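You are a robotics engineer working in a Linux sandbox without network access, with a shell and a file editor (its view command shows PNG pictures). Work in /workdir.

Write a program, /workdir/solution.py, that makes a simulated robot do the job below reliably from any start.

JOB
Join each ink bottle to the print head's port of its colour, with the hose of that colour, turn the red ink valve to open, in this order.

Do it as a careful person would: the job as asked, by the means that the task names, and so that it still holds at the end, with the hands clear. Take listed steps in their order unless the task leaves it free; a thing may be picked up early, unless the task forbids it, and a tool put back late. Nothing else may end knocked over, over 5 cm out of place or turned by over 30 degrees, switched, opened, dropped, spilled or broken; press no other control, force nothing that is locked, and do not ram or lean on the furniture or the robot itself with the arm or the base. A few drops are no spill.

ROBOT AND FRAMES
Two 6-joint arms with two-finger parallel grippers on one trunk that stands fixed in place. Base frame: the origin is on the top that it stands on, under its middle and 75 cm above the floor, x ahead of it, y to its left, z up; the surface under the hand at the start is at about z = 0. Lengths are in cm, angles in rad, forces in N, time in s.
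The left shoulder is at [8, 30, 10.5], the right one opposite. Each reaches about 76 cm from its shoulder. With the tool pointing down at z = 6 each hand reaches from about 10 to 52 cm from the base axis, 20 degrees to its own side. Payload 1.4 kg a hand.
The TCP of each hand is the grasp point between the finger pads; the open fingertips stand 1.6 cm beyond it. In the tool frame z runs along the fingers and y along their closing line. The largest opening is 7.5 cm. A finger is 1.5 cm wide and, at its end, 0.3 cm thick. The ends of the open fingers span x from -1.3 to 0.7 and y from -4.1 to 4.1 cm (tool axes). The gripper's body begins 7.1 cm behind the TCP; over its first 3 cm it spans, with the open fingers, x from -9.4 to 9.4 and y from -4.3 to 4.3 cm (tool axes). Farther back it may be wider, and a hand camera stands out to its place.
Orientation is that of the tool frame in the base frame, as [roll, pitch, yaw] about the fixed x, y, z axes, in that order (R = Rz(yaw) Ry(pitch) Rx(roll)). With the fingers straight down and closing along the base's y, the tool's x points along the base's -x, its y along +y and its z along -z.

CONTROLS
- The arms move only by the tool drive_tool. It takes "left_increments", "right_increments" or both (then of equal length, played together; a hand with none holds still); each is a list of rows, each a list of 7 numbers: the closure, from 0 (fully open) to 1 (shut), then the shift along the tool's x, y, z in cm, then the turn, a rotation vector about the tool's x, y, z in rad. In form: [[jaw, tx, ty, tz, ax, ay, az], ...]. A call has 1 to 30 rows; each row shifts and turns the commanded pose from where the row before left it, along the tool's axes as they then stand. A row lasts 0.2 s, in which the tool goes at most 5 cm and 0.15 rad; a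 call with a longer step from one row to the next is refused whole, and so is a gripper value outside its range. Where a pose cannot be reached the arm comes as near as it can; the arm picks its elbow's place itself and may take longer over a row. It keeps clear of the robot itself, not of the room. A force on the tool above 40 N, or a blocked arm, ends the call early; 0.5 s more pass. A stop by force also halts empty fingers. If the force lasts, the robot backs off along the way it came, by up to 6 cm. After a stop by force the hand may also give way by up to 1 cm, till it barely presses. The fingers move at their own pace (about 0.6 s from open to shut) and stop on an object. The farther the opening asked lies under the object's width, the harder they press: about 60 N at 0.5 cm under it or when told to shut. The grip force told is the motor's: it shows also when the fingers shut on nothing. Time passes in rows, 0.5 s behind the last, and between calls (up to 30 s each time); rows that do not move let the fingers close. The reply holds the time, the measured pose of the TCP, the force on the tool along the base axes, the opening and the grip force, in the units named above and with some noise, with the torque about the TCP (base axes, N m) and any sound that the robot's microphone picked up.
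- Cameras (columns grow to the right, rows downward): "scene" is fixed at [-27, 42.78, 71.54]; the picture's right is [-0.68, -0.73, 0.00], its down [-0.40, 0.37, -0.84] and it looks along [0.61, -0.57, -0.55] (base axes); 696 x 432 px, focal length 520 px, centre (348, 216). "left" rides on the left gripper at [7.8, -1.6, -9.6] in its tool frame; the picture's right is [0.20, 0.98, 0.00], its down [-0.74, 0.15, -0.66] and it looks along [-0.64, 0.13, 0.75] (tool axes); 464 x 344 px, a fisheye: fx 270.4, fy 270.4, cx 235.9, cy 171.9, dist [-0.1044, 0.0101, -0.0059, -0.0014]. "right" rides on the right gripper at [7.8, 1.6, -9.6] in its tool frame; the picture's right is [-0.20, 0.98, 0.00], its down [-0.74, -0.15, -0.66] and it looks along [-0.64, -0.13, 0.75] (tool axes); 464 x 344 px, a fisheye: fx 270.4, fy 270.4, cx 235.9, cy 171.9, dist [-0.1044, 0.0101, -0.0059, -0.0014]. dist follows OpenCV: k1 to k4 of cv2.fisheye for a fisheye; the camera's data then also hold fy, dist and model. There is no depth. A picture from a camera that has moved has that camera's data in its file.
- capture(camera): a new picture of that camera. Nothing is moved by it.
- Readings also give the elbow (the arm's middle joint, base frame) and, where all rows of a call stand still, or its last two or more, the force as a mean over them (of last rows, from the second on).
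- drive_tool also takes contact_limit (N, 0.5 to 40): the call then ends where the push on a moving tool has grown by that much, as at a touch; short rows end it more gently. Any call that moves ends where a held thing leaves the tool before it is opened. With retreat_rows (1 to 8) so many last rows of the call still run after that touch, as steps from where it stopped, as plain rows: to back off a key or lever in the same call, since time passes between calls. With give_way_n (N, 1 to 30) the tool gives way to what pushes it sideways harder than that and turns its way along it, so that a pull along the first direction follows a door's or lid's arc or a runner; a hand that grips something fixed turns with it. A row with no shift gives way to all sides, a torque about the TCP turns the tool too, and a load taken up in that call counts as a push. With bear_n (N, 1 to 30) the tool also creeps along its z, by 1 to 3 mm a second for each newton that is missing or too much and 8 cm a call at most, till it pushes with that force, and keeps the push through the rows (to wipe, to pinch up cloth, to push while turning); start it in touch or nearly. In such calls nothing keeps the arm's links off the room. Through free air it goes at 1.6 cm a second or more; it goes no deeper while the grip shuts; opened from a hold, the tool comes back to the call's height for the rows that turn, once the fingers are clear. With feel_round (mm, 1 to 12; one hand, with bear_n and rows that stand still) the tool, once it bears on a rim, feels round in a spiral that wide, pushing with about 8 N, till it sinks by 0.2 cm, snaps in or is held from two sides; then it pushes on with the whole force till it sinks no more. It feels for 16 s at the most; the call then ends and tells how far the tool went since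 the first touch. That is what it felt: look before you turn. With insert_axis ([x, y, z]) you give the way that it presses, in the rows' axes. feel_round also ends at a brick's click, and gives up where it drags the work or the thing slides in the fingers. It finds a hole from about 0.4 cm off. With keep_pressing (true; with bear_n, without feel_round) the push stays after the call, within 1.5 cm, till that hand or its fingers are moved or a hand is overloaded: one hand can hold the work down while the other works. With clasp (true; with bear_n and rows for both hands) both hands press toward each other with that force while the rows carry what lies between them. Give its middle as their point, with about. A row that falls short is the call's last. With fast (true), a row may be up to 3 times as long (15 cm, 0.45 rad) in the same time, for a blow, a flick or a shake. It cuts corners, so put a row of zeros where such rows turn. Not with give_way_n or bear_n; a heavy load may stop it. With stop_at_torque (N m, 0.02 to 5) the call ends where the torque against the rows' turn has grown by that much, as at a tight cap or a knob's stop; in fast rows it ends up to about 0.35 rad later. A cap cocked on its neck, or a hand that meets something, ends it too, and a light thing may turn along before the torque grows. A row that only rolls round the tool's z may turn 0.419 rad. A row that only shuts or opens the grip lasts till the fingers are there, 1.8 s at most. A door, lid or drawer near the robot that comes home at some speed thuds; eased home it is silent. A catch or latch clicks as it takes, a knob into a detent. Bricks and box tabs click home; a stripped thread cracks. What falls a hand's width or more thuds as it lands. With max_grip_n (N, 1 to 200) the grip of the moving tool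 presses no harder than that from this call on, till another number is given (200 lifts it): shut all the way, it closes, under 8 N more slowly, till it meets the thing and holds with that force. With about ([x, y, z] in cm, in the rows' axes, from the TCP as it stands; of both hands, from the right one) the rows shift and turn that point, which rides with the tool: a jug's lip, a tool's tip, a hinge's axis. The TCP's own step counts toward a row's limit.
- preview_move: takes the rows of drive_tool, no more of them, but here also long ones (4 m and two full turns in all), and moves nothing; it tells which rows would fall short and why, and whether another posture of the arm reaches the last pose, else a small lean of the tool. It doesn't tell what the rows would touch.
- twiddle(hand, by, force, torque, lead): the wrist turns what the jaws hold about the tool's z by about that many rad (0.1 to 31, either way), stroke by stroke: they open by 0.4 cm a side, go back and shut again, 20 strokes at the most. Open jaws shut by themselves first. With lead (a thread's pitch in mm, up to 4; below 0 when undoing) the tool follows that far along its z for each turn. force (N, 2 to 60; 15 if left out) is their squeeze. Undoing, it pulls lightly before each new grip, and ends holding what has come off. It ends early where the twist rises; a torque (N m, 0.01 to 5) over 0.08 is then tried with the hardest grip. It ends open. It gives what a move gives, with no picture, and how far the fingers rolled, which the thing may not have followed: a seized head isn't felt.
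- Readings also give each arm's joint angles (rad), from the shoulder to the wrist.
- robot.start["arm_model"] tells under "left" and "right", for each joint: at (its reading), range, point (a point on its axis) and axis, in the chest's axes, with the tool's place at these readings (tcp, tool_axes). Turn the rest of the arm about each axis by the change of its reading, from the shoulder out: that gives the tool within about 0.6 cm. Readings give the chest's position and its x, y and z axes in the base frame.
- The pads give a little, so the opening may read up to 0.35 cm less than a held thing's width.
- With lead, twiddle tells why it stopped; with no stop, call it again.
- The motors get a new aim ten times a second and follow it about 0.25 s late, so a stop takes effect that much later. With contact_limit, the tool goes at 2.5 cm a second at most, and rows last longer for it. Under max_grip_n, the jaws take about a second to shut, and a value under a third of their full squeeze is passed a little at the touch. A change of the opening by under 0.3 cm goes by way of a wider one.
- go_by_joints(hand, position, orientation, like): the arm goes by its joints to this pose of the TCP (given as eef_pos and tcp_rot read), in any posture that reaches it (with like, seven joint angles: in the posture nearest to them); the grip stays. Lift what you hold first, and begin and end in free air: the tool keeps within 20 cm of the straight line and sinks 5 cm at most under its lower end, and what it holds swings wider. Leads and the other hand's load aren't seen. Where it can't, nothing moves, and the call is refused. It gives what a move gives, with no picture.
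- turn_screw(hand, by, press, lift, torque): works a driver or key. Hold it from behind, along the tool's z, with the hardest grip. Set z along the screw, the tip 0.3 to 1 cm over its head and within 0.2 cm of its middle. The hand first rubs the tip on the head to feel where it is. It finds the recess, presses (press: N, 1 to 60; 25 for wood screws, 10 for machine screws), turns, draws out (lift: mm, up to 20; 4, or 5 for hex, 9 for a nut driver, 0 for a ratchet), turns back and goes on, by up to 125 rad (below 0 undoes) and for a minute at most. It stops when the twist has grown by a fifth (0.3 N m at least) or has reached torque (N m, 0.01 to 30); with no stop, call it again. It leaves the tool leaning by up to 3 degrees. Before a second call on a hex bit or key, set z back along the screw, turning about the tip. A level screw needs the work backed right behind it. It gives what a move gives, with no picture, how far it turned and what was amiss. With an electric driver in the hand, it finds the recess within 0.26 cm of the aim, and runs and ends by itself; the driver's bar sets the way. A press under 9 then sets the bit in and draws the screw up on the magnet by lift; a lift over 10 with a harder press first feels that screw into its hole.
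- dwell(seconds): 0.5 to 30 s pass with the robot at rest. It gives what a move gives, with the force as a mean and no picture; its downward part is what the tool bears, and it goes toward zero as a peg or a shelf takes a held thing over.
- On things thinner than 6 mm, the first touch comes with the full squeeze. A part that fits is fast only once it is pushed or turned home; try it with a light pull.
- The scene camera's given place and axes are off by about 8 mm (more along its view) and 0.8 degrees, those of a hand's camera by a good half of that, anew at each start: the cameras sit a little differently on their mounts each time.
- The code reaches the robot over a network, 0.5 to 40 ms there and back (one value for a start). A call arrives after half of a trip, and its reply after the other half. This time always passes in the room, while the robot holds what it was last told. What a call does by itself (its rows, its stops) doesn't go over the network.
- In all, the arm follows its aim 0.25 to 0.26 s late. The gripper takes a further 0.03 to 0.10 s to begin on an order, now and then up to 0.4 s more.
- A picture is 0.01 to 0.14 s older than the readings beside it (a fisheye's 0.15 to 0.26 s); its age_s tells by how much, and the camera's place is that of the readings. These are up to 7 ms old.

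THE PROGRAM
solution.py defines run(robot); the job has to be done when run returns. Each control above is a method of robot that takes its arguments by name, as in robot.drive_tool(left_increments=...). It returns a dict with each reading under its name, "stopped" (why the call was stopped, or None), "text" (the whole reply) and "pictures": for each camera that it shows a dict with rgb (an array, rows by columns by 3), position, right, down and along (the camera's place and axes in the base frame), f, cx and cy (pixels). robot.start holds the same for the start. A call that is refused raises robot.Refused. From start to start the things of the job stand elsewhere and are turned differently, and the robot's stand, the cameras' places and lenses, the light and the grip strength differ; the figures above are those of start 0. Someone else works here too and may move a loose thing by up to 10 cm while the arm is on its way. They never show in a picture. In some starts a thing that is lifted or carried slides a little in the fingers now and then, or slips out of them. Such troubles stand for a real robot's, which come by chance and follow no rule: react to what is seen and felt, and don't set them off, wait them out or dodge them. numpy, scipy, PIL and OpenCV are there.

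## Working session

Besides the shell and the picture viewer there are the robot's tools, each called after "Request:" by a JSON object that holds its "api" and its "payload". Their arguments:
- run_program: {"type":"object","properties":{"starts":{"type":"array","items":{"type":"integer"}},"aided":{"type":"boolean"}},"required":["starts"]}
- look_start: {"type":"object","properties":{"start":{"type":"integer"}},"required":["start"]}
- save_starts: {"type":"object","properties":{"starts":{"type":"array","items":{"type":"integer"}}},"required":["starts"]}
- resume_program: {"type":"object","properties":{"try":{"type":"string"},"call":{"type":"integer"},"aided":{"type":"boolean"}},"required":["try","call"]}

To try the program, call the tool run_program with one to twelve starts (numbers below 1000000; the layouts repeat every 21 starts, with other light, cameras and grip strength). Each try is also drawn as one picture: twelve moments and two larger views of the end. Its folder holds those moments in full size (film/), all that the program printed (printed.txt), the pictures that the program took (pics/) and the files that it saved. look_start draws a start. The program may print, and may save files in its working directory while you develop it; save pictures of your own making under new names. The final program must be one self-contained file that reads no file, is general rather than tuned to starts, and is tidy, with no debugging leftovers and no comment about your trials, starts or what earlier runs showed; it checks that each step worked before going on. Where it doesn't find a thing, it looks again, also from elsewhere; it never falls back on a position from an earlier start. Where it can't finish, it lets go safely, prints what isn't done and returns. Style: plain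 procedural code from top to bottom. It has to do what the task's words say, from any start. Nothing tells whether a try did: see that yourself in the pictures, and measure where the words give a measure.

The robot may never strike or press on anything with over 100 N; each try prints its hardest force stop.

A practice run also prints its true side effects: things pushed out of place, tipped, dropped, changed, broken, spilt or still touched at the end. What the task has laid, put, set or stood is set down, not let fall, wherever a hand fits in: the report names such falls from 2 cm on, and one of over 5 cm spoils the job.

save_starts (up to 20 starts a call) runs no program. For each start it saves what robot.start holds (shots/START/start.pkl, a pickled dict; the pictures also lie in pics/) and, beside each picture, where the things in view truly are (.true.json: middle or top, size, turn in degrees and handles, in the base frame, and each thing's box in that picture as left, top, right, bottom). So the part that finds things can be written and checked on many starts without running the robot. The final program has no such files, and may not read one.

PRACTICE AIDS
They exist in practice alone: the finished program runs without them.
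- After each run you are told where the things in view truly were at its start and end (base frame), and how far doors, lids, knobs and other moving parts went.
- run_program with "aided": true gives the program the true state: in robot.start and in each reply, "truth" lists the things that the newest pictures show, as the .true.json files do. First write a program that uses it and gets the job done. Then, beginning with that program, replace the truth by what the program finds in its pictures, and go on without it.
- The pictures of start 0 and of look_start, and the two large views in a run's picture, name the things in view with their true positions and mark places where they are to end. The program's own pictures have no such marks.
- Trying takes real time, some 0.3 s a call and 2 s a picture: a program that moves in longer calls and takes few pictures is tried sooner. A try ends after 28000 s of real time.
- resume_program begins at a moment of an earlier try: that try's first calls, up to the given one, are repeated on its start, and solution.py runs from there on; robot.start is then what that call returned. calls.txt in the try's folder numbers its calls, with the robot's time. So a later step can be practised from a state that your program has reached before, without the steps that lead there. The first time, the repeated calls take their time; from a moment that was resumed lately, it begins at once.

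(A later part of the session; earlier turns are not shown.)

```bash
cd /workdir && cat src/d_hand.py src/z_run.py
```

```text
# ---------------------------------------------------------------- handling a plug
# A plug's frame has its origin in the middle of the body and x toward the pin. A grip is that frame in the tool's.

def plan_grasp(arm, plug):
    """The least awkward way to set the fingers round a plug, or None. After each failure other ways come first."""
    first = 2 * plug["failures"] % len(GRASPS)
    for (flip, lean, back), (side, slack) in product(GRASPS[first:] + GRASPS[:first], TUCKS):
        tip, heading = (plug["at"] - back * direction(plug["heading"])) * [1, 1, 0], plug["heading"] + flip
        width = 2 * (PLUG_RADIUS if back < PLUG_HALF else HOSE_RADIUS)
        height = 0.7 * abs(np.sin(np.radians(side))) if back < PLUG_HALF else -0.35
        goal = hand_pose(tip + height * UP, heading, lean, side)
        lift = np.cross(direction(heading), goal[:3, 1])
        above = hand_pose(tip + 5 * lift + direction(heading), heading, lean - 10, side)
        if can_take(arm, [above, goal], slack / 4 - plug["urgency"], width + slack):
            return dict(goal=goal, above=above, lift=lift, width=width, opening=width + slack,
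                        fit=(flip, lean, back) in GRASPS[:2])
    return None


def descend(arm, goal, lift):
    """Bring the fingertips down to goal, slowly at the last."""
    path = line(arm, shifted(goal, 2.5 * lift), pace=0.9)
    path += line(arm, shifted(goal, 1.2 * lift), path[-1], pace=0.55)
    path += line(arm, shifted(goal, -0.15 * lift), path[-1], pace=0.27)
    follow(arm, path, np.zeros((len(path), 3)), rest=1)


def holding(arm):
    return arm["opening"] == 0 and reading(arm, "grip_width") > 0.2


def holding_body(arm):
    return abs(reading(arm, "grip_width") + 0.15 - 2 * PLUG_RADIUS) < 0.25


def pick_up(arm, plug):
    """Look at a plug from close by, grasp and lift it. Gives the grip, and whether it is fit for plugging in."""
    arm["opening"], moved = GRASP_OPENING, np.inf
    for _ in range(4):
        grasp = plan_grasp(arm, plug)
        if grasp is None:
            raise Trouble("a plug lay out of reach")
        if moved < 1.2:
            break
        travel(arm, grasp["above"])
        found = [other for other in find_plugs(look(arm), arm["boxes"]) if other["colour"] == plug["colour"]
                 and np.linalg.norm(other["at"] - plug["at"]) < 5]
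        if not found:
            raise Trouble("a plug was not where it had been seen")
        moved, plug = np.linalg.norm(found[0]["at"] - plug["at"]), {**plug, **found[0]}
        LOG('close look', plug['colour'], plug['at'], plug['heading'], 'score %.2f crowd %.2f moved %.2f' % (plug['score'], plug['crowding'], moved), 'open %.1f' % grasp['opening'], grasp['fit'], 'side %d' % round(np.degrees(np.arccos(min(1, grasp['lift'][2]))))) #D
    arm["opening"] = grasp["opening"]
    descend(arm, grasp["goal"], grasp["lift"])
    if tool_now(arm)[2, 3] > grasp["goal"][2, 3] + 1:
        raise Trouble("something lay over a plug")
    set_opening(arm, 0.0)
    grip = np.linalg.inv(tool_now(arm)) @ level_frame(plug["at"], plug["heading"])
    LOG('shut', to_local(level_frame(plug['at'] * [1, 1, 0], plug['heading']), to_world(tool_now(arm), FINGERTIP)), reading(arm, 'grip_width')) #D
    if reading(arm, "grip_width") < 0.4 * grasp["width"]:
        set_opening(arm, GRASP_OPENING)
        raise Trouble("the fingers missed a plug")
    move(arm, shifted(grasp["goal"], 4.5 * grasp["lift"]))
    axis = unit(grip[:3, 0] * [1, 0, 1])
    across = np.array([0, np.sign(grip[1, 1]), 0])
    grip = pose(np.c_[axis, across, np.cross(axis, across)], grip[:3, 3] * [1, 0, 1])
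    return grip, grasp["fit"] and holding_body(arm)


def carry(arm, goal):
    """Take the held plug to goal, straight or else by a detour round what is in the way."""
    start, options = tool_now(arm), []
    halfway = turn(turn_vector(goal[:3, :3] @ start[:3, :3].T) / 2) @ start[:3, :3]
    for part, shift in product((0.5, 0.15), ([0, 0, 0], [-4, 0, 0], [6, 0, 0], [-4, 0, 4], [-8, 0, 6])):
        try:
            path = line(arm, pose(halfway, start[:3, 3] + part * (goal - start)[:3, 3] + shift), pace=1.6)
            path += line(arm, goal, path[-1], pace=1.6)
        except Trouble:
            continue
        options.append((clearance(arm, path, 2 * PLUG_RADIUS), path))
        if options[-1][0] > min(1.5, clearance(arm, [true_joints(arm), path[-1]], 2 * PLUG_RADIUS) - 0.2):
            break
    if not options:
        raise Trouble("there was no way to carry a plug")
    follow(arm, max(options, key=lambda option: option[0])[1], rest=3)
    if not holding(arm):
        raise Trouble("a plug was not in the fingers")


def let_go(arm):
    set_opening(arm, GRASP_OPENING)
    tool = tool_now(arm)
    move(arm, shifted(tool, 3.5 * UP - 3 * tool[:3, 2] * [1, 1, 0]))


def put_down(arm, grip, spots, heading):
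    """Lay the held plug on the first of these spots where it can be grasped well."""
    for spot in spots:
        goal = level_frame(spot + PLUG_RADIUS * UP, heading) @ np.linalg.inv(grip)
        if can_take(arm, [goal, hand_pose(spot, heading)], 2):
            LOG('put down', spot, heading) #D
            carry(arm, shifted(goal, 4.5 * UP))
            descend(arm, shifted(goal, 0.2 * UP), UP)
            let_go(arm)
            return
    raise Trouble("there was no bare spot for a plug")


def measure_grip(view, grip):
    """Fit the outline of the held plug, which shows from behind and a little above, to the edges in a view."""
    along, radius, angle, sign, weight = np.array([(a, r, t, s, w) for a, r, ts, s, w in OUTLINE for t in ts]).T
    spokes, foot = direction(angle)[:, ::-1], along == -PLUG_HALF
    rim = np.outer(along + PLUG_HALF, [1, 0, 0]) + radius[:, None] * spokes
    camera, image = np.linalg.inv(view["tool"]) @ view["camera"], np.sqrt(cv2.GaussianBlur(view["rgb"], (0, 0), 0.6))
    rear = grip[:3, 3] - PLUG_HALF * grip[:3, 0]
    sight = unit(rear - camera[:3, 3])
    across = unit(np.cross(grip[:3, 2], sight))
    trials = grid([0], 0.08 * np.arange(-4, 5), 0.08 * np.arange(-12, 13), 2.5 * np.arange(-6, 7), [0])
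    for scale in (2, 1, 1, 1, 1, 0.5, 0.5, 0.5, 0.25, 0.25, 0.12):
        if scale < 2:
            trials = trials[best] + scale * grid(*[[-1, 0, 1]] * 5) * [0.25, 0.04, 0.04, 1.5, 1.5]
        rotations = grip[:3, :3] @ Rotation.from_euler("YZ", trials[:, 3:], degrees=True).as_matrix()
        rears = rear + trials[:, :3] @ [sight, across, np.cross(sight, across)]
        middles = rears + PLUG_HALF * rotations[..., 0]
        points = (rim + (0.04 + 0.02 * scale) * np.array([-spokes, spokes]))[:, None] @ rotations.swapaxes(1, 2)
        inner, outer = pixel_values(image, project(view, points + rears[:, None], camera))
        darker = ramp(np.median(inner[:, foot].min(2), axis=1)[:, None] - inner.min(2), 0.3, 1.2)
        contrast = np.linalg.norm(inner - outer, axis=2) * darker
        edges = np.where(sign == 0, 1.2 * contrast / (contrast + 0.7),
                         np.log1p(1.5 * np.maximum(sign * (inner.min(2) - outer.min(2)), 0)))
        doubt = 6 * trials[:, 0] ** 2 + np.minimum(80 * middles[:, 1] ** 2, 8) \
            + 2 * np.log1p((trials[:, 3] / 4) ** 2 + (trials[:, 4] / 3) ** 2)
        best = (edges @ weight - doubt).argmax()
    LOG('grip', trials[best], 'edges %.2f collar %.2f' % (edges[best] @ weight / weight.sum(), edges[best][foot].mean())) #D
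    return pose(rotations[best], middles[best])


# ---------------------------------------------------------------- plugging in

def plugging_pose(grip, pin, heading):
    """Tool pose that has the end of the plug's pin at pin, with the plug as level as the gripper's lean allows."""
    droop = np.radians(max(LEAST_LEAN - np.degrees(np.arcsin(grip[2, 0])), 0))
    frame = level_frame(pin, heading) @ pose(turn([0, -droop, 0]), np.zeros(3))
    return shifted(frame, -frame[:3, :3] @ PIN_END) @ np.linalg.inv(grip)


def well_held(grip):
    lean, tip = np.degrees(np.arcsin(grip[2, 0])), to_local(grip, FINGERTIP)
    LOG('held lean %.1f' % lean, tip) #D
    return LEAST_LEAN - 3 < lean < LEAN + 10 and -1.3 < tip[0] < 0.35


def run_up(arm, goal, inward):
    """Come to goal from behind with every joint sliding one way, so that friction acts the same each time."""
    end = line(arm, goal)[-1]
    stroke = end - line(arm, shifted(goal, -2 * inward), end)[-1]
    start = end - np.sign(stroke) * np.maximum(np.abs(stroke), 0.028)
    follow(arm, swing(arm, true_joints(arm), start) + [start] + [start + (end - start) * part for part in eased(8)])


def press(arm, grip, mouth, heading, steps):
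    """Take the pin through steps of (depth in the port, push along it). Tells whether it snapped in."""
    path = [line(arm, plugging_pose(grip, mouth + depth * direction(heading), heading))[-1] for depth, _ in steps]
    pin = to_world(grip, PIN_END)
    follow(arm, path, [force * direction(heading) for _, force in steps], pin)
    LOG('pushed', to_world(tool_now(arm), pin) - mouth, reading(arm, 'ft_force'), 'SNAP' if "snap" in arm["reply"]["text"] else 'no snap') #D
    return "snap" in arm["reply"]["text"]


def plug_in(arm, grip, port):
    """Push the held plug home. Where it does not snap in, it is drawn back and its present grip is given."""
    inward, heading = port[:3, 0], heading_of(port[:3, 0])
    for offset in PORT_TRIES + [None]:
        carry(arm, plugging_pose(grip, to_world(port, np.array([-4.5, 0, 1.6])), heading))
        view = look(arm)
        grip = measure_grip(view, grip)
        TRUTH(arm, grip, view) #D
        if offset is None or not (well_held(grip) and holding_body(arm)):
            return grip
        mouth = to_world(port, np.array(offset))
        goal = plugging_pose(grip, mouth - 0.6 * inward, heading)
        for _ in range(4):
            run_up(arm, goal, inward)
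            miss = to_world(tool_now(arm), to_local(goal, mouth)) - mouth
            LOG('run-up', miss) #D
            if np.linalg.norm(np.cross(miss, inward)) < 0.1:
                break
        TRUTH(arm, grip, look(arm)) #D
        if press(arm, grip, mouth, heading, ENTER + PUSH):
            return None
        depth = (to_world(tool_now(arm) @ grip, PIN_END) - mouth) @ inward
        grip = shifted(grip, np.clip(0.1 - depth, -0.5, 0.5) * grip[:3, 0])
        press(arm, grip, mouth, heading, PULL)


def push_home(arm, port, gap):
    """Grasp a plug that has come a little out of its port and push it in again."""
    heading, arm["opening"] = heading_of(port[:3, 0]), GRASP_OPENING
    plug = shifted(port, -(PLUG_HALF + gap / 2) * port[:3, 0])
    goal = hand_pose(to_world(plug, np.array([-0.5, 0, -0.55])), heading)
    travel(arm, shifted(goal, 3.5 * UP - 2 * port[:3, 0]))
    move(arm, goal)
    set_opening(arm, 0.0)
    if holding_body(arm):
        press(arm, np.linalg.inv(tool_now(arm)) @ plug, port[:3, 3], heading, PUSH)
    let_go(arm)


# ---------------------------------------------------------------- the job

def recover(arm):
    """After a stop: set down what is held, draw back into free air and make the commanded pose known again."""
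    for step in ("back", "lower", "open", "raise"):
        try:
            tool = tool_now(arm)
            height = to_world(tool, FINGERTIP)[2]
            if step == "back" and holding(arm) and clearance(arm, [true_joints(arm)]) < 3 and height > 2:
                move(arm, shifted(tool, -4 * unit(tool[:3, 3] - arm["foot"]) * [1, 1, 0]), touching=True)
            elif step == "lower" and holding(arm) and clearance(arm, [true_joints(arm)]) > 2:
                move(arm, shifted(tool, (0.4 - height) * UP), pace=0.4, touching=True)
            elif step == "open":
                set_opening(arm, max(arm["opening"], GRASP_OPENING))
            elif step == "raise" and height < 10:
                move(arm, shifted(tool, 4 * UP - 2 * tool[:3, 2]), touching=True)
        except Trouble:
            continue
    anchor(arm)


def persist(step, arm, *arguments):
    """Do a step, and try it again twice where it does not work."""
    for _ in range(2):
        try:
            return step(arm, *arguments)
        except Trouble as trouble:
            print("Trying again:", trouble)
            recover(arm)
    return step(arm, *arguments)


def overhangs(board, colour, points):
    """Whether the hose of this colour, once in its port, is in the way of a grasp at points."""
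    depth, outward, _ = (to_local(port_frame(board, colour), points) * [1, board["side"], 1]).T
    return (depth > -15) & (outward < 4) | (depth > -9) & (outward < 17)


def set_aside(arm, grip, plug, others, views, board, far_board):
    """Lay the held plug down clear of the other plugs and of their ports' hoses, within its own hose's reach."""
    near = (plug["at"] + 2 * to_world(board_frame(board["place"]), np.array([-17, 11 * board["side"], 0]))) / 3
    forward_held = grip[1, 1] > 0
    heading = (board["place"][2] if forward_held else heading_of(near - arm["foot"])) + 75 * board["side"]
    spots = free_spots(arm, views, near, heading, 2.8)
    faults = 1 * np.any([overhangs(board, colour, spots + 1.5 * direction(board["place"][2]))
                         for colour in COLOURS if colour != plug["colour"]], axis=0)
    for other in others:
        along, across, _ = to_local(level_frame(other["at"], heading), spots).T
        faults += (along > -4) & (np.abs(across) < 3)
    if plug["colour"] in far_board["joined"]:
        faults += 9 * (np.linalg.norm(spots - port_frame(far_board, plug["colour"])[:3, 3], axis=1) > HOSE_REACH)
    put_down(arm, grip, spots[np.argsort(faults, kind="stable")][:150], heading)


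def handle_plug(arm, board, far_board, attempt, handled):
    """Pick up the handiest loose plug and put it into the board, or else lay it down where it is handier."""
    plugs, views = search(arm, board, attempt)
    for plug in plugs:
        earlier = [old["at"] for old in handled if old["colour"] == plug["colour"]]
        plug["failures"] = sum(np.linalg.norm(plug["at"] - at) < 1.5 for at in earlier)
        plug["urgency"] = 0.15 * max(attempt - 1, 0)
        plug["too_early"] = len(earlier) < 2 and any(overhangs(board, plug["colour"], other["at"])
                                                     for other in plugs if other["colour"] != plug["colour"])
    plugs.sort(key=lambda plug: plug["cost"] + 15 * plug["failures"] + 9 * plug["too_early"])
    plug = next((plug for plug in plugs if plan_grasp(arm, plug)), None)
    if plug is None:
        raise Trouble("no plug was found within reach")
    handled.append(plug)
    grip, fit = pick_up(arm, plug)
    if fit and not plug["too_early"]:
        grip = plug_in(arm, grip, port_frame(board, plug["colour"]))
    if grip is None:
        board["joined"].add(plug["colour"])
        let_go(arm)
    else:
        set_aside(arm, grip, plug, [other for other in plugs if other is not plug], views, board, far_board)


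def fill_board(arm, board, far_board):
    """Put a plug of each colour into a board, as far as that goes."""
    attempt, handled = 0, []
    while len(board["joined"]) < len(COLOURS) and attempt < DEV.get('attempts', 8) and len(handled) < 20:
        try:
            if attempt % 2:
                look_over(arm, board)
            note_boxes(arm, [board, far_board])
            handle_plug(arm, board, far_board, attempt, handled)
            attempt = 0
        except Trouble as trouble:
            print("Trying again:", trouble)
            recover(arm)
            attempt += 1


def secure_board(arm, board):
    """Look over a board's plugs and push in those that stand out. Gives the colours that are not home."""
    for limit in (0.2, 0.3, np.inf):
        gaps = look_over(arm, board)
        loose = [colour for colour, gap in gaps.items() if gap > limit]
        if not loose:
            return [colour for colour in COLOURS if gaps.get(colour, np.inf) > 0.4]
        for colour in loose:
            push_home(arm, port_frame(board, colour), gaps[colour])


def join_hoses(arm, boards):
    """Join the hoses to the print head, then to the rack, and go over both till all ten plugs are seen to be home."""
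    head, rack = boards["print head"], boards["rack"]
    rack["side"] = np.sign(rack["place"][1] - head["place"][1])
    head["side"] = -rack["side"]
    for _ in range(DEV.get('passes', 3)):
        fill_board(arm, head, rack)
        fill_board(arm, rack, head)
        missing = [f"the {colour} hose is not joined to the {board['name']}" for board in (rack, head)
                   for colour in persist(secure_board, arm, board)]
        if not missing:
            return
    raise Trouble(", ".join(missing))


def run(robot):
    left, right = make_arm(robot, "left"), make_arm(robot, "right")
    arm, undone = left, ["joining the hoses", "opening the valve"]
    try:
        anchor(left)
        valve = persist(find_valve, left)
        if DEV.get('valve_only'): open_valve(left, valve); return #D
        park(left)

        arm = right
        anchor(right)
        boards = look_around(right, [-35, -10, 15, 40], 42, BOARDS)
        DEV['boards'] = boards #D
        boards["rack"]["valve"] = valve["by_rack"]
        note_boxes(right, boards.values())
        persist(study_boards, right, boards)
        persist(feel_table, right, boards)
        join_hoses(right, boards)
        undone.pop(0)
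        park(right)

        arm = left
        persist(open_valve, left, valve)
        undone.pop(0)
        park(left)
    except (Trouble, robot.Refused) as trouble:
        print("Stopped:", trouble)
        recover(arm)
    print("Not done: " + " and ".join(undone) if undone else "All five hoses are joined and the valve is open.")
```

```bash
cd /workdir && cat src/b_calib.py src/e_valve.py; cat dev.py devtail.py summ.py vw.py off.py
```

```text
# ---------------------------------------------------------------- ports and calibration

def board_frame(place):
    """Frame of a board at place (x, y, heading): on the table under its middle port, x into its face."""
    return level_frame([place[0], place[1], 0], place[2])


def port_points(place, pitch):
    return to_world(board_frame(place), grid([0], pitch * np.arange(2, -3, -1), [PORT_HEIGHT]))


def port_frame(board, colour):
    return level_frame(port_points(board["place"], board["pitch"])[board["colours"].index(colour)], board["place"][2])


def note_boxes(arm, boards):
    """List what the hand keeps clear of: the robot, the boards, the plugs in them and the valve."""
    arm["boxes"] = robot_boxes(arm)
    for board in boards:
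        frame, half = board_frame(board["place"]), 2.5 * board["pitch"] + 0.5
        arm["boxes"] += [(frame, np.array([0, -half, 0]), np.array([BOARD_DEPTH, half, BOARD_HEIGHT])),
                         (frame, np.array([board["setback"], -half, 0]), np.array([BOARD_DEPTH, half, board["top"]])),
                         (frame, np.array([2, -half - 2.5, 0]), np.array([5.5, half + 2.5, 0.6]))]
        arm["boxes"] += [(port_frame(board, colour), np.array([-6, -0.7, -0.7]), np.array([0, 0.7, 0.7]))
                         for colour in board["joined"]]
        if "valve" in board:
            foot, heading = to_world(frame, board["valve"]), board["place"][2]
            arm["boxes"] += [block(foot, 3, 3, 3.1, heading), block(foot, 2.4, 0.9, 6.3, heading)]


def find_rings(view, ports, reach):
    """Pixel of each port ring that shows within reach of where it should be. Rings look alike all round."""
    axes = np.array([unit((ports[0] - ports[-1]) * [1, 1, 0]), UP])
    disc = (direction(np.arange(0, 360, 15))[:, :2] @ axes)[:, None] * np.arange(0.15, 1.66, 0.1)[:, None]
    shown, image, found = open_mask(view), np.sqrt(cv2.GaussianBlur(view["rgb"], (0, 0), 0.8)), {}
    for index, middle in enumerate(ports):
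        if sample(view, shown, middle + disc).mean() < 0.7:
            continue
        for step, span in ((0.15, reach), (0.05, 0.15), (0.012, 0.036)):
            trials = middle + grid(*[np.arange(-span, span + step / 2, step)] * 2) @ axes
            slopes = np.gradient(sample(view, image, trials[:, None, None] + disc), axis=2)
            scores = (slopes.mean(1) ** 2).mean((1, 2)) / (slopes ** 2 + 1e-4).mean((1, 2, 3))
            middle = trials[scores.argmax()]
        DEV.get('scores', []).append(round(float(scores.max()), 2)) #D
        if scores.max() > 0.85 and sample(view, shown, middle + disc).min() > 0.9:
            found[index] = project(view, middle)
    return found


def round_spots(view, colour):
    """Rays to the round spots of a colour."""
    _, _, stats, middles = cv2.connectedComponentsWithStats((view["maps"][colour] > 0.5).astype(np.uint8))
    return [rays_through(view, middle) for (_, _, width, height, area), middle in zip(stats[1:], middles[1:])
            if 80 < area < 2500 and area > 0.55 * width * height and 0.5 < width / height < 2]


def spot_boards(view):
    """Boards whose five rings all show in a view. The three bright rings tell where to try for the row."""
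    boards, eye = {}, view["camera"][:3, 3]
    for rays in product(*[round_spots(view, colour) for colour in ("pink", "blue", "yellow")]):
        left, middle, right = sorted(rays, key=lambda ray: np.cross(ray, sum(rays))[2])
        if abs(unit(np.cross(left, right)) @ middle) > 0.008:
            continue
        shares = np.linalg.lstsq(np.c_[left, right], middle, rcond=None)[0]
        for (i, j, k), (name, kind) in product(combinations(range(5), 3), BOARDS.items()):
            first, last = shares[0] * left / (k - j), shares[1] * right / (j - i)
            step = (last - first) / (k - i)
            ports = eye + (first + np.outer(np.arange(5) - i, step)) * kind["pitch"] / np.linalg.norm(step)
            dark = np.median(sample(view, view["maps"]["light"], (ports[1:] + ports[:-1]) / 2)) < -0.15
            if name in boards or dark != kind["dark"] or abs(unit(step)[2]) > 0.25:
                continue
            rings = find_rings(view, ports, 0.6)
            if len(rings) == 5:
                spots = ports[:, None] + 0.55 * grid([-1, 1], [-1, 1]) @ [unit(step), UP]
                pixels = project(view, spots) + (list(rings.values()) - project(view, ports))[:, None]
                likeness = {colour: pixel_values(image, pixels).mean(1) for colour, image in view["maps"].items()}
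                likeness["black"] -= 0.3 * likeness["light"]
                colours = max(permutations(COLOURS), key=lambda row: sum(likeness[c][n] for n, c in enumerate(row)))
                place = np.r_[ports[2, :2], heading_of(np.cross(UP, step))]
                boards[name] = dict(kind, name=name, place=place, colours=colours, joined=set()), rings
    return boards


def sight_fingertips(arm, views):
    """Note where the fingertips show in views that share one opening; the background differs, they do not."""
    view = views[0]
    images = [other["rgb"][..., 0] / np.median(other["rgb"][:120, 90:-90, 0]) for other in views]
    image = cv2.GaussianBlur(np.minimum(np.percentile(images, 75, axis=0), 1), (0, 0), 0.6)
    steps = np.arange(-36, 36, 0.25)
    for y in [0.0] if view["opening"] < 1 else [side * (view["opening"] / 2 + 0.14) for side in (1, -1)]:
        point = FINGERTIP + [0, y, 0]
        guess = project(view, point, view["mount"])
        along = unit(guess - project(view, point + [0.2, 0.3 * np.sign(y), -2.6], view["mount"]))
        pixels = guess + steps[:, None, None] * along + steps[:, None] * [-along[1], along[0]]
        patch = pixel_values(image, pixels)
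        dark = patch < (np.percentile(patch[:60], 15) + np.median(patch[-100:])) / 2
        labels = cv2.connectedComponents(cv2.morphologyEx(dark.astype(np.uint8), cv2.MORPH_OPEN, np.ones((7, 7))))[1]
        rows, columns = np.nonzero(labels == 1 + np.bincount(labels[0], minlength=2)[1:].argmax())
        if len(rows) and rows.max() < len(steps) - 8 and (rows > rows.max() - 12).sum() < 420:
            across = int(round(columns[rows > rows.max() - 12].mean()))
            arm["tip_sightings"].append((slim(view), point, pixels[rows.max(), across]))


def calibrate(arm, boards):
    """Fit the arm's errors and the boards' places to the rings and fingertips seen and to the table felt."""
    spread = np.r_[[0.012] * 3, [0.05] * 3, 0.004, 0.4, 0.008, 0.016, [0.5] * 3, [0.008] * 3]

    def misses(values):
        errors, places = values[:16] * spread, dict(zip(boards, values[16:].reshape(-1, 3)))
        mount, result = pose(turn(errors[13:]), errors[10:13]), []
        for view, point, pixel in arm["tip_sightings"]:
            result.extend(2 * (project(view, point, view["mount"] @ mount) - pixel))
        for view, name, rings in arm["ring_sightings"]:
            ports = port_points(places[name], boards[name]["pitch"])[list(rings)]
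            result.extend(np.ravel(project(placed(arm, view, errors), ports) - list(rings.values())))
        heights = [to_world(tool_in(arm, touch, errors), FINGERTIP)[2] for touch in arm["touches"]]
        result = np.array(result)
        return np.r_[0.4 * values[:16], 0.5 * result / (1 + result ** 2 / 4) ** 0.25, 8 * np.array(heights)]

    first = np.concatenate([arm["errors"] / spread] + [board["place"] for board in boards.values()])
    values = least_squares(misses, first, max_nfev=40, ftol=1e-4).x
    arm["errors"] = values[:16] * spread
    m = misses(values); n = len(m) - len(arm['touches']); LOG('cal', arm['hand'], np.degrees(arm['errors'][[1, 2, 3, 4, 5, 6, 8, 9]]), arm['errors'][[7, 10, 11, 12]], values[16:], 'rms %.2f max %.2f n %d' % (2 * m[22:n].std(), 2 * abs(m[22:n]).max(), len(arm['ring_sightings'])), m[n:] / 8) #D
    for board, place in zip(boards.values(), values[16:].reshape(-1, 3)):
        board["place"] = place
    note_boxes(arm, boards.values())


def look_around(arm, bearings, first_lean, names):
    """Look outward from the arm's foot, with the fingers open and shut, till the named boards are seen."""
    boards = {}
    for lean, reach in ((first_lean, 27), (first_lean - 8, 24), (first_lean + 7, 29)):
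        for arm["opening"], order in ((FULL_OPENING, 1), (0.0, -1)):
            views = []
            for bearing in bearings[::order]:
                tip = arm["foot"] + reach * direction(bearing) + 15 * UP
                views.append(look_from(arm, tip, bearing + 8 * order, lean))
                for name, (board, rings) in spot_boards(views[-1]).items():
                    if name in names and boards.setdefault(name, board)["colours"] == board["colours"]:
                        arm["ring_sightings"].append((slim(views[-1]), name, rings))
            sight_fingertips(arm, views)
        if len(boards) == len(names) and len(arm["tip_sightings"]) >= 3:
            calibrate(arm, boards)
            return boards
    raise Trouble("the ports were not found")


def study_boards(arm, boards):
    """Look at each board from the stations and refine the calibration."""
    for board in boards.values():
        for _ in range(3):
            sightings = 0
            for back, left, height, heading, lean, side in STATIONS:
                tip = to_world(board_frame(board["place"]), np.array([-back, left, height]))
                goal = hand_pose(tip, board["place"][2] + heading, lean, side)
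                if not can_take(arm, [goal], 2):
                    continue
                travel(arm, goal)
                view = look(arm)
                spotted = {name: rings for name, (_, rings) in spot_boards(view).items()}
                for name, other in boards.items():
                    rings = find_rings(view, port_points(other["place"], other["pitch"]), 0.9) or spotted.get(name, {})
                    if len(rings) > 1:
                        arm["ring_sightings"].append((slim(view), name, rings))
                        sightings += other is board
            calibrate(arm, boards)
            if sightings >= 4:
                break
        else:
            raise Trouble(f"the ports of the {board['name']} could not be made out")


# ---------------------------------------------------------------- valve

def paddle_footprint(views, near, span, levels):
    """The points on the table round near over which the views show red at all these heights."""
    spots = near + grid(*[np.linspace(-span, span, 121)] * 2, [0])
    red, seen = 0, 0.3
    for view in views:
        shown = open_mask(view)
        values = np.min([sample(view, np.dstack([view["maps"]["red"] * shown, shown]), spots + level * UP)
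                         for level in levels], axis=0)
        red, seen = red + (values[:, 0] > 0.5), seen + values[:, 1]
    count, labels = cv2.connectedComponents(((red > 0.7 * seen) & (red > 1)).reshape(121, 121).astype(np.uint8))
    if count < 2:
        raise Trouble("the valve was not found")
    return spots[labels.ravel() == 1 + np.bincount(labels.ravel())[1:].argmax()]


def sight_paddle(arm, near, ahead):
    """The pivot of the paddle and the heading of its short end, which is about ahead when the valve is shut."""
    arm["opening"] = FULL_OPENING
    views = [look_from(arm, near + 11 * UP - direction(heading), heading, VALVE_LEAN)
             for heading in ahead + np.array([0, -40, -80])]
    spots = paddle_footprint(views, near, 5, PADDLE_LEVELS)
    heading = heading_of(np.linalg.svd(spots - spots.mean(0), full_matrices=False)[2][0])
    heading = (heading - ahead + 135) % 180 + ahead - 135
    LOG('paddle', spots.mean(0), heading, len(spots), np.ptp(to_local(level_frame(near, heading), spots), axis=0)) #D
    return spots.mean(0) + PADDLE_OFFSET * direction(heading), heading


def find_valve(arm):
    """Calibrate the arm on the rack and find the valve beside it."""
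    boards = look_around(arm, [-35, -45, -55, -65], 50, ["rack"])
    study_boards(arm, boards)
    rack = boards["rack"]
    views = [placed(arm, view, arm["errors"]) for view, _, _ in arm["ring_sightings"]]
    spots = paddle_footprint(views, board_frame(rack["place"])[:3, 3], 26, [np.mean(PADDLE_LEVELS)])
    LOG('valve near', spots.mean(0), len(spots)) #D
    pivot, _ = sight_paddle(arm, spots.mean(0), rack["place"][2])
    return dict(pivot=pivot, heading=rack["place"][2], by_rack=to_local(board_frame(rack["place"]), pivot))


def open_valve(arm, valve):
    """Turn the paddle a quarter turn, in stages so that nothing is forced, till it is seen to stand open."""
    goal = valve["heading"] + OPEN_TURN
    for beyond in (2, 4, 6, None):
        pivot, heading = sight_paddle(arm, valve["pivot"], valve["heading"])
        if abs(heading - goal) < 6:
            return
        if beyond is None:
            raise Trouble("the valve did not turn all the way")
        tip, arm["opening"] = pivot + PADDLE_LEVELS[0] * UP, 3.5
        last = goal + np.copysign(beyond, OPEN_TURN)
        for lean in VALVE_LEAN + np.arange(0, 16, 5):
            if solve(arm, hand_pose(tip + 5 * UP, last, lean - 3)) is not None:
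                break
        travel(arm, hand_pose(tip + 4 * UP, heading, lean))
        move(arm, hand_pose(tip, heading, lean), pace=0.5)
        set_opening(arm, 0.0)
        LOG('valve grip', reading(arm, 'grip_width'), to_world(tool_now(arm), FINGERTIP) - tip) #D
        for stage in np.linspace(heading, last, 7)[1:]:
            move(arm, hand_pose(tip, stage, lean), pace=1, touching=True)
            LOG('valve', stage, heading_of(tool_now(arm)[:3, 1]) - 90, to_world(tool_now(arm), FINGERTIP) - tip, reading(arm, 'torque')) #D
            if tool_now(arm)[:3, 1] @ direction(stage + 90) < np.cos(np.radians(12)):
                break
        set_opening(arm, 3.5)
        move(arm, shifted(tool_now(arm), 5 * UP))

import pickle,time,numpy as np,copy
np.set_printoptions(precision=2,suppress=True,linewidth=220)
VIEWS=[];S=dict(n=0,truth=None,t=0,**eval(open('/workdir/opts.txt').read()))
class Wrap:
    def __init__(s,r): s.r=r;s.start=r.start;s.Refused=r.Refused
    def __getattr__(s,k):
        f=getattr(s.r,k)
        def g(**kw):
            S['n']+=1;r=f(**kw)
            if k=='capture': S['truth']=r.get('truth')
            if 'time_s' in r: S['t']=r['time_s']
            ex=[l for l in r['text'].split('\n') if not l.startswith(('time_s','left_','right_','chest','taken','stops so')) and 'joints allow' not in l]
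            if ex and k!='preview_move' and ex!=['heard: snap']: log('reply',ex)
            return r
        return g
def log(*a):
    with open('dev.txt','a') as f: print('[c%d v%d %ds]'%(S['n'],len(VIEWS)-1,S['t']),*a,file=f)
def go(G,robot,run):
    look=G['look'];G['LOG']=log;G['DEV']=S
    def look2(arm):
        v=look(arm);v['id']=len(VIEWS);v['truth']=S['truth']
        VIEWS.append(dict({k:x for k,x in v.items() if k not in('maps',)},rgb=v['rgb'].astype(np.uint8),call=S['n'],hand=arm['hand'],errors=arm['errors'].copy(),boards=copy.deepcopy(S.get('boards')),boxes=list(arm['boxes']),state=copy.deepcopy({k:arm[k] for k in('aim','lead','way','opening')})))
        S[arm['hand']]=arm
        return v
    G['look']=look2
    def note(view,**kw): VIEWS[view['id']].update(copy.deepcopy(kw))
    G['NOTE']=note;G['TRUTH']=lambda *a:truth_held(G,*a)
    G['print']=lambda *a:(print(*a),log('PRINT',*a))
    t=time.time();c=time.process_time()
    try: run(Wrap(robot))
    finally:
        log('real',round(time.time()-t),'cpu',round(time.process_time()-c))
        pickle.dump(dict(views=VIEWS,arms={h:{k:v for k,v in S[h].items() if k not in('robot','tip_sightings','ring_sightings')} for h in('left','right') if h in S}),open('views.pkl','wb'))
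def mine(boards):
    """4x4: true frame -> calibrated frame"""
    a,b=boards['rack']['place'][:2],boards['print head']['place'][:2]
    t=np.arctan2(*(a-b)[::-1])-np.pi/2;T=np.eye(4);T[:2,:2]=[[np.cos(t),-np.sin(t)],[np.sin(t),np.cos(t)]]
    T[:2,3]=(a+b)/2-T[:2,:2]@[45,-23.5];return T
def plugs(truth,boards):
    T=mine(boards);t0=np.degrees(np.arctan2(T[1,0],T[0,0]))
    return [dict(colour=t['name'].split()[0],at=T[:3,:3]@t['centre']+T[:3,3],heading=t['yaw']+90+t0,tilt=t.get('tilt')) for t in truth or [] if 'plug' in t['name']]
def truth_held(G,arm,grip,view):
    W=view['tool']@grip;c=W[:3,3];a=W[:3,0]
    P=sorted([p for p in plugs(view['truth'],S['boards']) if np.linalg.norm(p['at']-c)<2],key=lambda p:np.linalg.norm(p['at']-c))
    VIEWS[view['id']]['grip']=grip.copy()
    if P: log('  truth-mine',P[0]['at']+.1*a-c,'tilt',P[0]['tilt'],'mine %.1f'%np.degrees(np.arcsin(a[2])))
def restore(G,robot,path,i):
    v=pickle.load(open('/workdir/runs/%s/views.pkl'%path,'rb'))['views'][i]
    arm=G['make_arm'](robot,v['hand']);arm.update(v['state'],errors=v['errors'],boxes=v['boxes']);S['boards']=v['boards']
    return arm,v


# ================= development wrapper (not part of the final program)
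_run = run
def run(robot):
    import sys; sys.path.insert(0, '/workdir')
    import dev
    dev.go(globals(), robot, _run)
import sys,glob,re
for f in sorted(glob.glob('runs/%03d_start%s/dev.txt'%(int(sys.argv[1]),sys.argv[2] if len(sys.argv)>2 else '*'))):
    print(f);o='';prev='';last='';out=[]
    for l in open(f):
        if '] ' not in l: continue
        h,r=l.strip().split('] ',1);r=re.sub(r'(?<![0-9])0\.','.',re.sub(r' +',' ',r))
        if r.startswith('close look'):
            out.append(o);last=''
            w=r.split();at=re.search(r'\[(.*?)\] (\S+)',r);n=lambda x:'%d'%round(float(x if x.strip('-')!='.' else 0))
            o=h.split()[1]+' '+w[2][:3]+' (%s) '%' '.join(map(n,at[1].split()[:2]+[at[2]]))+re.search(r'crowd \S+',r)[0][6:]+('' if w[-1]=='0' else ' s'+w[-1])+('' if w[-4]=='2.5' else ' o'+w[-4])+(' UNFIT' if 'False' in r else '')
        elif r.startswith('shut'): o+=' '+r[5:]
        elif r.startswith('held'): o+=' L'+r.split()[2]
        elif 'truth-mine' in r and prev=='run-up': o+=' T'+re.search(r'\[.*\]',r)[0]+re.search(r'tilt (\d+)',r)[1]
        elif r.startswith('pushed') and prev!='pushed': o+=' SNAP' if 'SNAP' in r else ' PUSH' if prev=='check' else ' MISS'
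        elif r.startswith('check'):
            g=[float(x) for x in re.findall(r': ([\d.]+)',r.replace(': .0',': 0.0'))]
            if max(g+[0])>.12: o+=' | check '+r[6:]
        elif r.startswith('put down'): o+=' | '+r.split(']')[0][:-3]
        elif r.startswith(('PRINT','reply','real')):
            t=r.replace('PRINT ','').replace('Trying again: ','').replace('All five hoses are joined and the valve is open.','DONE')[:50]
            o+='+' if t==last else ' | '+(h.split()[2]+' ' if r[:4]=='real' else '')+t;last=t
        prev=r.split()[0]
    for o in out+[o]:
        if o and (len(sys.argv)>3 or not re.fullmatch(r'[^|LU]* L[^|L]* SNAP',o)): print(' ',o)
from off import *
import dev,sys
def show(r,s,ids):
    V,A=load(r,s);ims=[]
    for i in ids:
        v=full(V[i]);m=open_mask(v,v['boxes']);im=(255*(V[i]['rgb']/255)**.8*(0.65+0.35*m[...,None])).astype(np.uint8)
        for p in find_plugs(v,v['boxes']):
            a,b=project(v,np.array([p['at'],p['at']+2*direction(p['heading'])])).astype(int).tolist();cv2.line(im,a,b,(0,255,0),1);cv2.putText(im,'%s%.2f'%(p['colour'][:3],p['score']),b,0,.4,(0,255,0))
        cv2.putText(im,'%d v%d'%(s,i),(2,12),0,.45,(255,255,255));ims.append(im[:230])
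    return ims
if __name__=='__main__':
    ims=[]
    for a in sys.argv[2:]:
        s,ids=a.split(':');ims+=show(int(sys.argv[1]),int(s),eval('['+ids+']'))
    G(ims,3)
import pickle,glob,cv2,numpy as np,core
from core import *
from show import grid as G,up
np.set_printoptions(precision=2,suppress=True,linewidth=200)
def load(run,start=None):
    d=sorted(glob.glob(f'runs/{run:03d}_start{"*" if start is None else start}'))[0]
    P=pickle.load(open(d+'/views.pkl','rb'))
    for i,v in enumerate(P['views']): v['id']=i
    return P['views'],P['arms']
def full(v):
    v=dict(v);v['rgb']=v['rgb'].astype(np.float32);v['maps']=core.colour_maps(v['rgb']);return v
def cmap(v):
    m=v['maps'];col=dict(pink=(255,0,200),red=(255,0,0),blue=(0,120,255),yellow=(255,255,0),black=(0,150,0),grey=(220,220,220))
    return np.clip(sum(m[k][...,None]*np.array(c) for k,c in col.items()),0,255).astype(np.uint8)
def recal(r,s,ids):
    V,A=load(r,s);arm=A['right'];arm['touches']=[];arm['tip_sightings']=[];arm['ring_sightings']=[];B=V[-1]['boards']
    if len(arm['errors'])==14: arm['errors']=np.insert(arm['errors'],8,[0,0])
    F=lambda v:placed(arm,full(v),arm['errors'])
    sight_fingertips(arm,[F(v) for v in V[:4]]);sight_fingertips(arm,[F(v) for v in V[4:8]])
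    for v in map(F,V[:22]):
        for n,b in B.items():
            rr=find_rings(v,port_points(b['place'],b['pitch']),.45)
            if len(rr)>1: arm['ring_sightings'].append((v,n,rr))
    calibrate(arm,B)
    arm['touches']=[V[i] for i in ids];calibrate(arm,B)
    return V,arm,B
def top(views,res=.16):
    X,Y=np.meshgrid(np.arange(52,0,-res),np.arange(24,-66,-res),indexing='ij');Pt=np.dstack([X,Y,0*X+.4])
    out=np.zeros(X.shape+(3,));best=np.zeros(X.shape)
    for v in views:
        m=open_mask(v);w=(sample(v,m,Pt)+.01)/np.linalg.norm(Pt-v['camera'][:3,3],axis=-1)
        c=sample(v,v['rgb'].astype(np.float32),Pt);k=w>best;out[k]=c[k];best[k]=w[k]
    return (255*(out/255)**.75).astype(np.uint8)
```

```bash
cd /workdir && ls runs | tail -20; python3 summ.py 23 0 all | cut -c1-260 | head -150
```

```text
022_start0
022_start1
022_start10
022_start11
022_start12
022_start13
022_start3
022_start5
022_start6
022_start7
022_start8
022_start9
023_start0
023_start1
023_start11
023_start12
023_start13
023_start5
023_start7
023_start8
runs/023_start0/dev.txt
  v47 pin (45 -57 278) .00 s20 UNFIT [.25 .09 .46] 1.13 | put down [ 27.21 -52.12
  v51 blu (39 -56 278) .00 [-.44 -.04 .05] 1.13 L37.7 T[ .27 .1 -.16]89 SNAP
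  v57 bla (32 -56 283) .00 [-.29 .04 .16] 1.13 L36.9 T[ .14 .02 -.07]88 SNAP
  v63 pin (23 -52 261) .00 [-.37 -.02 .07] 1.13 L37.3 T[ .11 .01 -.01]89 SNAP
  v69 yel (18 -44 263) .00 [-.41 .05 .06] 1.13 L37.3 T[ .09 .05 -.06]89 SNAP
  v75 gre (12 -48 264) .00 [-.41 -.15 .1 ] 1.13 L37.7 T[ .11 .07 -.11]90 SNAP | a plug was not where it had been seen
  v90 bla (34 0 89) .00 [-.28 -.01 .11] 1.13 | put down [31.56 3.63
  v94 bla (32 4 75) .00 [-.46 .01 .05] 1.13 | put down [33.67 7.9
  v98 bla (34 8 75) .00 [-.32 .12 .06] 1.13 L38.1 T[-.06 -.11 -.04]89 SNAP
  v104 blu (27 0 95) .00 [-.37 .05 .01] 1.13 L38.3 T[-.04 -.08 .03]90 SNAP
  v110 yel (24 3 87) .00 [-.23 -.01 .14] 1.13 L38.0 T[ .01 -.02 .04]90 SNAP
  v116 gre (18 7 94) .00 [-.33 .1 .14] 1.13 L38.4 T[-.03 .05 .01]91 SNAP | no plug was found within reach+++++++++ | Stopped: the pink hose is not joined to the rack | Not done: joining the hoses and opening the valve | 914s real 1342 cpu 46
```

```bash
cd /workdir && grep -n "v8[0-9]\|v12[0-9]" runs/023_start0/dev.txt | cut -c1-300 | head -50; python3 vw.py 23 0:79,80,81,82,120,121; pkill -f "free -m" ; ps aux | head -20
```

```text
68:[c264 v80 433s] seen [('pink', [42.0, 5.0], 103, 0.93, 0.17), ('black', [34.0, -0.0], 88, 0.96, 0.0), ('blue', [27.0, -0.0], 104, 0.97, 0.01), ('yellow', [24.0, 3.0], 87, 0.96, 0.02), ('grey', [18.0, 8.0], 88, 0.98, 0.0)]
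69:[c269 v81 442s] PRINT Trying again: a plug was not where it had been seen
70:[c274 v82 451s] collars rack [nan nan nan nan nan nan nan nan nan nan] 0.00/0.44/0.00 0.00/0.28/0.00 0.00/0.37/0.00 0.00/0.32/0.00 0.00/0.31/0.00
71:[c276 v83 453s] collars rack [nan nan nan nan nan nan nan nan nan nan] 0.41/0.64/0.00 0.00/0.30/0.00 0.00/0.38/0.69 0.00/0.32/0.00 0.00/0.35/0.00
72:[c276 v83 453s] check rack {}
73:[c288 v89 470s] seen [('pink', [42.0, 5.0], 106, 0.95, 0.17), ('black', [34.0, -0.0], 89, 0.96, 0.0), ('blue', [27.0, -0.0], 104, 0.97, 0.03), ('yellow', [24.0, 3.0], 88, 0.96, 0.0), ('grey', [18.0, 8.0], 89, 0.93, 0.0)]
122:[c417 v121 712s] seen []
123:[c417 v121 712s] PRINT Trying again: no plug was found within reach
124:[c421 v122 717s] collars rack [ 0.05 -0.03 -0.01 -0.03   nan   nan -0.01  0.06 -0.07  0.06] 0.95/1.15/0.84 1.00/1.13/1.00 0.00/0.37/0.00 1.17/1.21/1.00 0.26/0.63/1.00
125:[c423 v123 719s] collars rack [ 0.02  0.03 -0.01  0.     nan   nan  0.05  0.03 -0.04  0.03] 0.82/1.13/0.97 0.88/1.06/1.00 0.00/0.39/0.00 1.22/1.25/1.00 0.25/0.74/1.00
126:[c423 v123 719s] check rack {'black': 0.04, 'blue': 0.02, 'yellow': 0.03, 'grey': 0.05}
127:[c435 v129 736s] seen []
128:[c435 v129 736s] PRINT Trying again: no plug was found within reach
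USER       PID %CPU %MEM    VSZ   RSS TTY      STAT START   TIME COMMAND
root         1  0.5  0.3  65676 13608 ?        S<Ll 11:04   1:28 /process_api --firecracker-init --addr 0.0.0.0:2024 --max-ws-buffer-size 32768 --block-local-connections --log-vsock-port 5002 --control-vsock-port 5001 --listen-vsock-port 2024 --tcp-readiness-only --auth-required
root         2  0.0  0.0      0     0 ?        S    11:04   0:00 [kthreadd]
root         3  0.0  0.0      0     0 ?        S    11:04   0:00 [pool_workqueue_release]
root         4  0.0  0.0      0     0 ?        I<   11:04   0:00 [kworker/R-rcu_gp]
root         5  0.0  0.0      0     0 ?        I<   11:04   0:00 [kworker/R-sync_wq]
root         6  0.0  0.0      0     0 ?        I<   11:04   0:00 [kworker/R-kvfree_rcu_reclaim]
root         7  0.0  0.0      0     0 ?        I<   11:04   0:00 [kworker/R-slub_flushwq]
root         8  0.0  0.0      0     0 ?        I<   11:04   0:00 [kworker/R-netns]
root        10  0.0  0.0      0     0 ?        I<   11:04   0:00 [kworker/0:0H-kblockd]
root        13  0.0  0.0      0     0 ?        I<   11:04   0:00 [kworker/R-mm_percpu_wq]
root        14  0.0  0.0      0     0 ?        S    11:04   0:00 [ksoftirqd/0]
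root        15  0.0  0.0      0     0 ?        I    11:04   0:03 [rcu_preempt]
root        16  0.0  0.0      0     0 ?        S    11:04   0:00 [rcu_exp_par_gp_kthread_worker/0]
root        17  0.0  0.0      0     0 ?        S    11:04   0:00 [rcu_exp_gp_kthread_worker]
root        18  0.0  0.0      0     0 ?        S    11:04   0:00 [migration/0]
root        19  0.0  0.0      0     0 ?        I<   11:04   0:00 [kworker/R-vmap_drain]
root        20  0.0  0.0      0     0 ?        I<   11:04   0:00 [kworker/R-vmap_drain_helpers]
root        21  0.0  0.0      0     0 ?        S    11:04   0:00 [cpuhp/0]
root        22  0.0  0.0      0     0 ?        S    11:04   0:00 [cpuhp/1]
```

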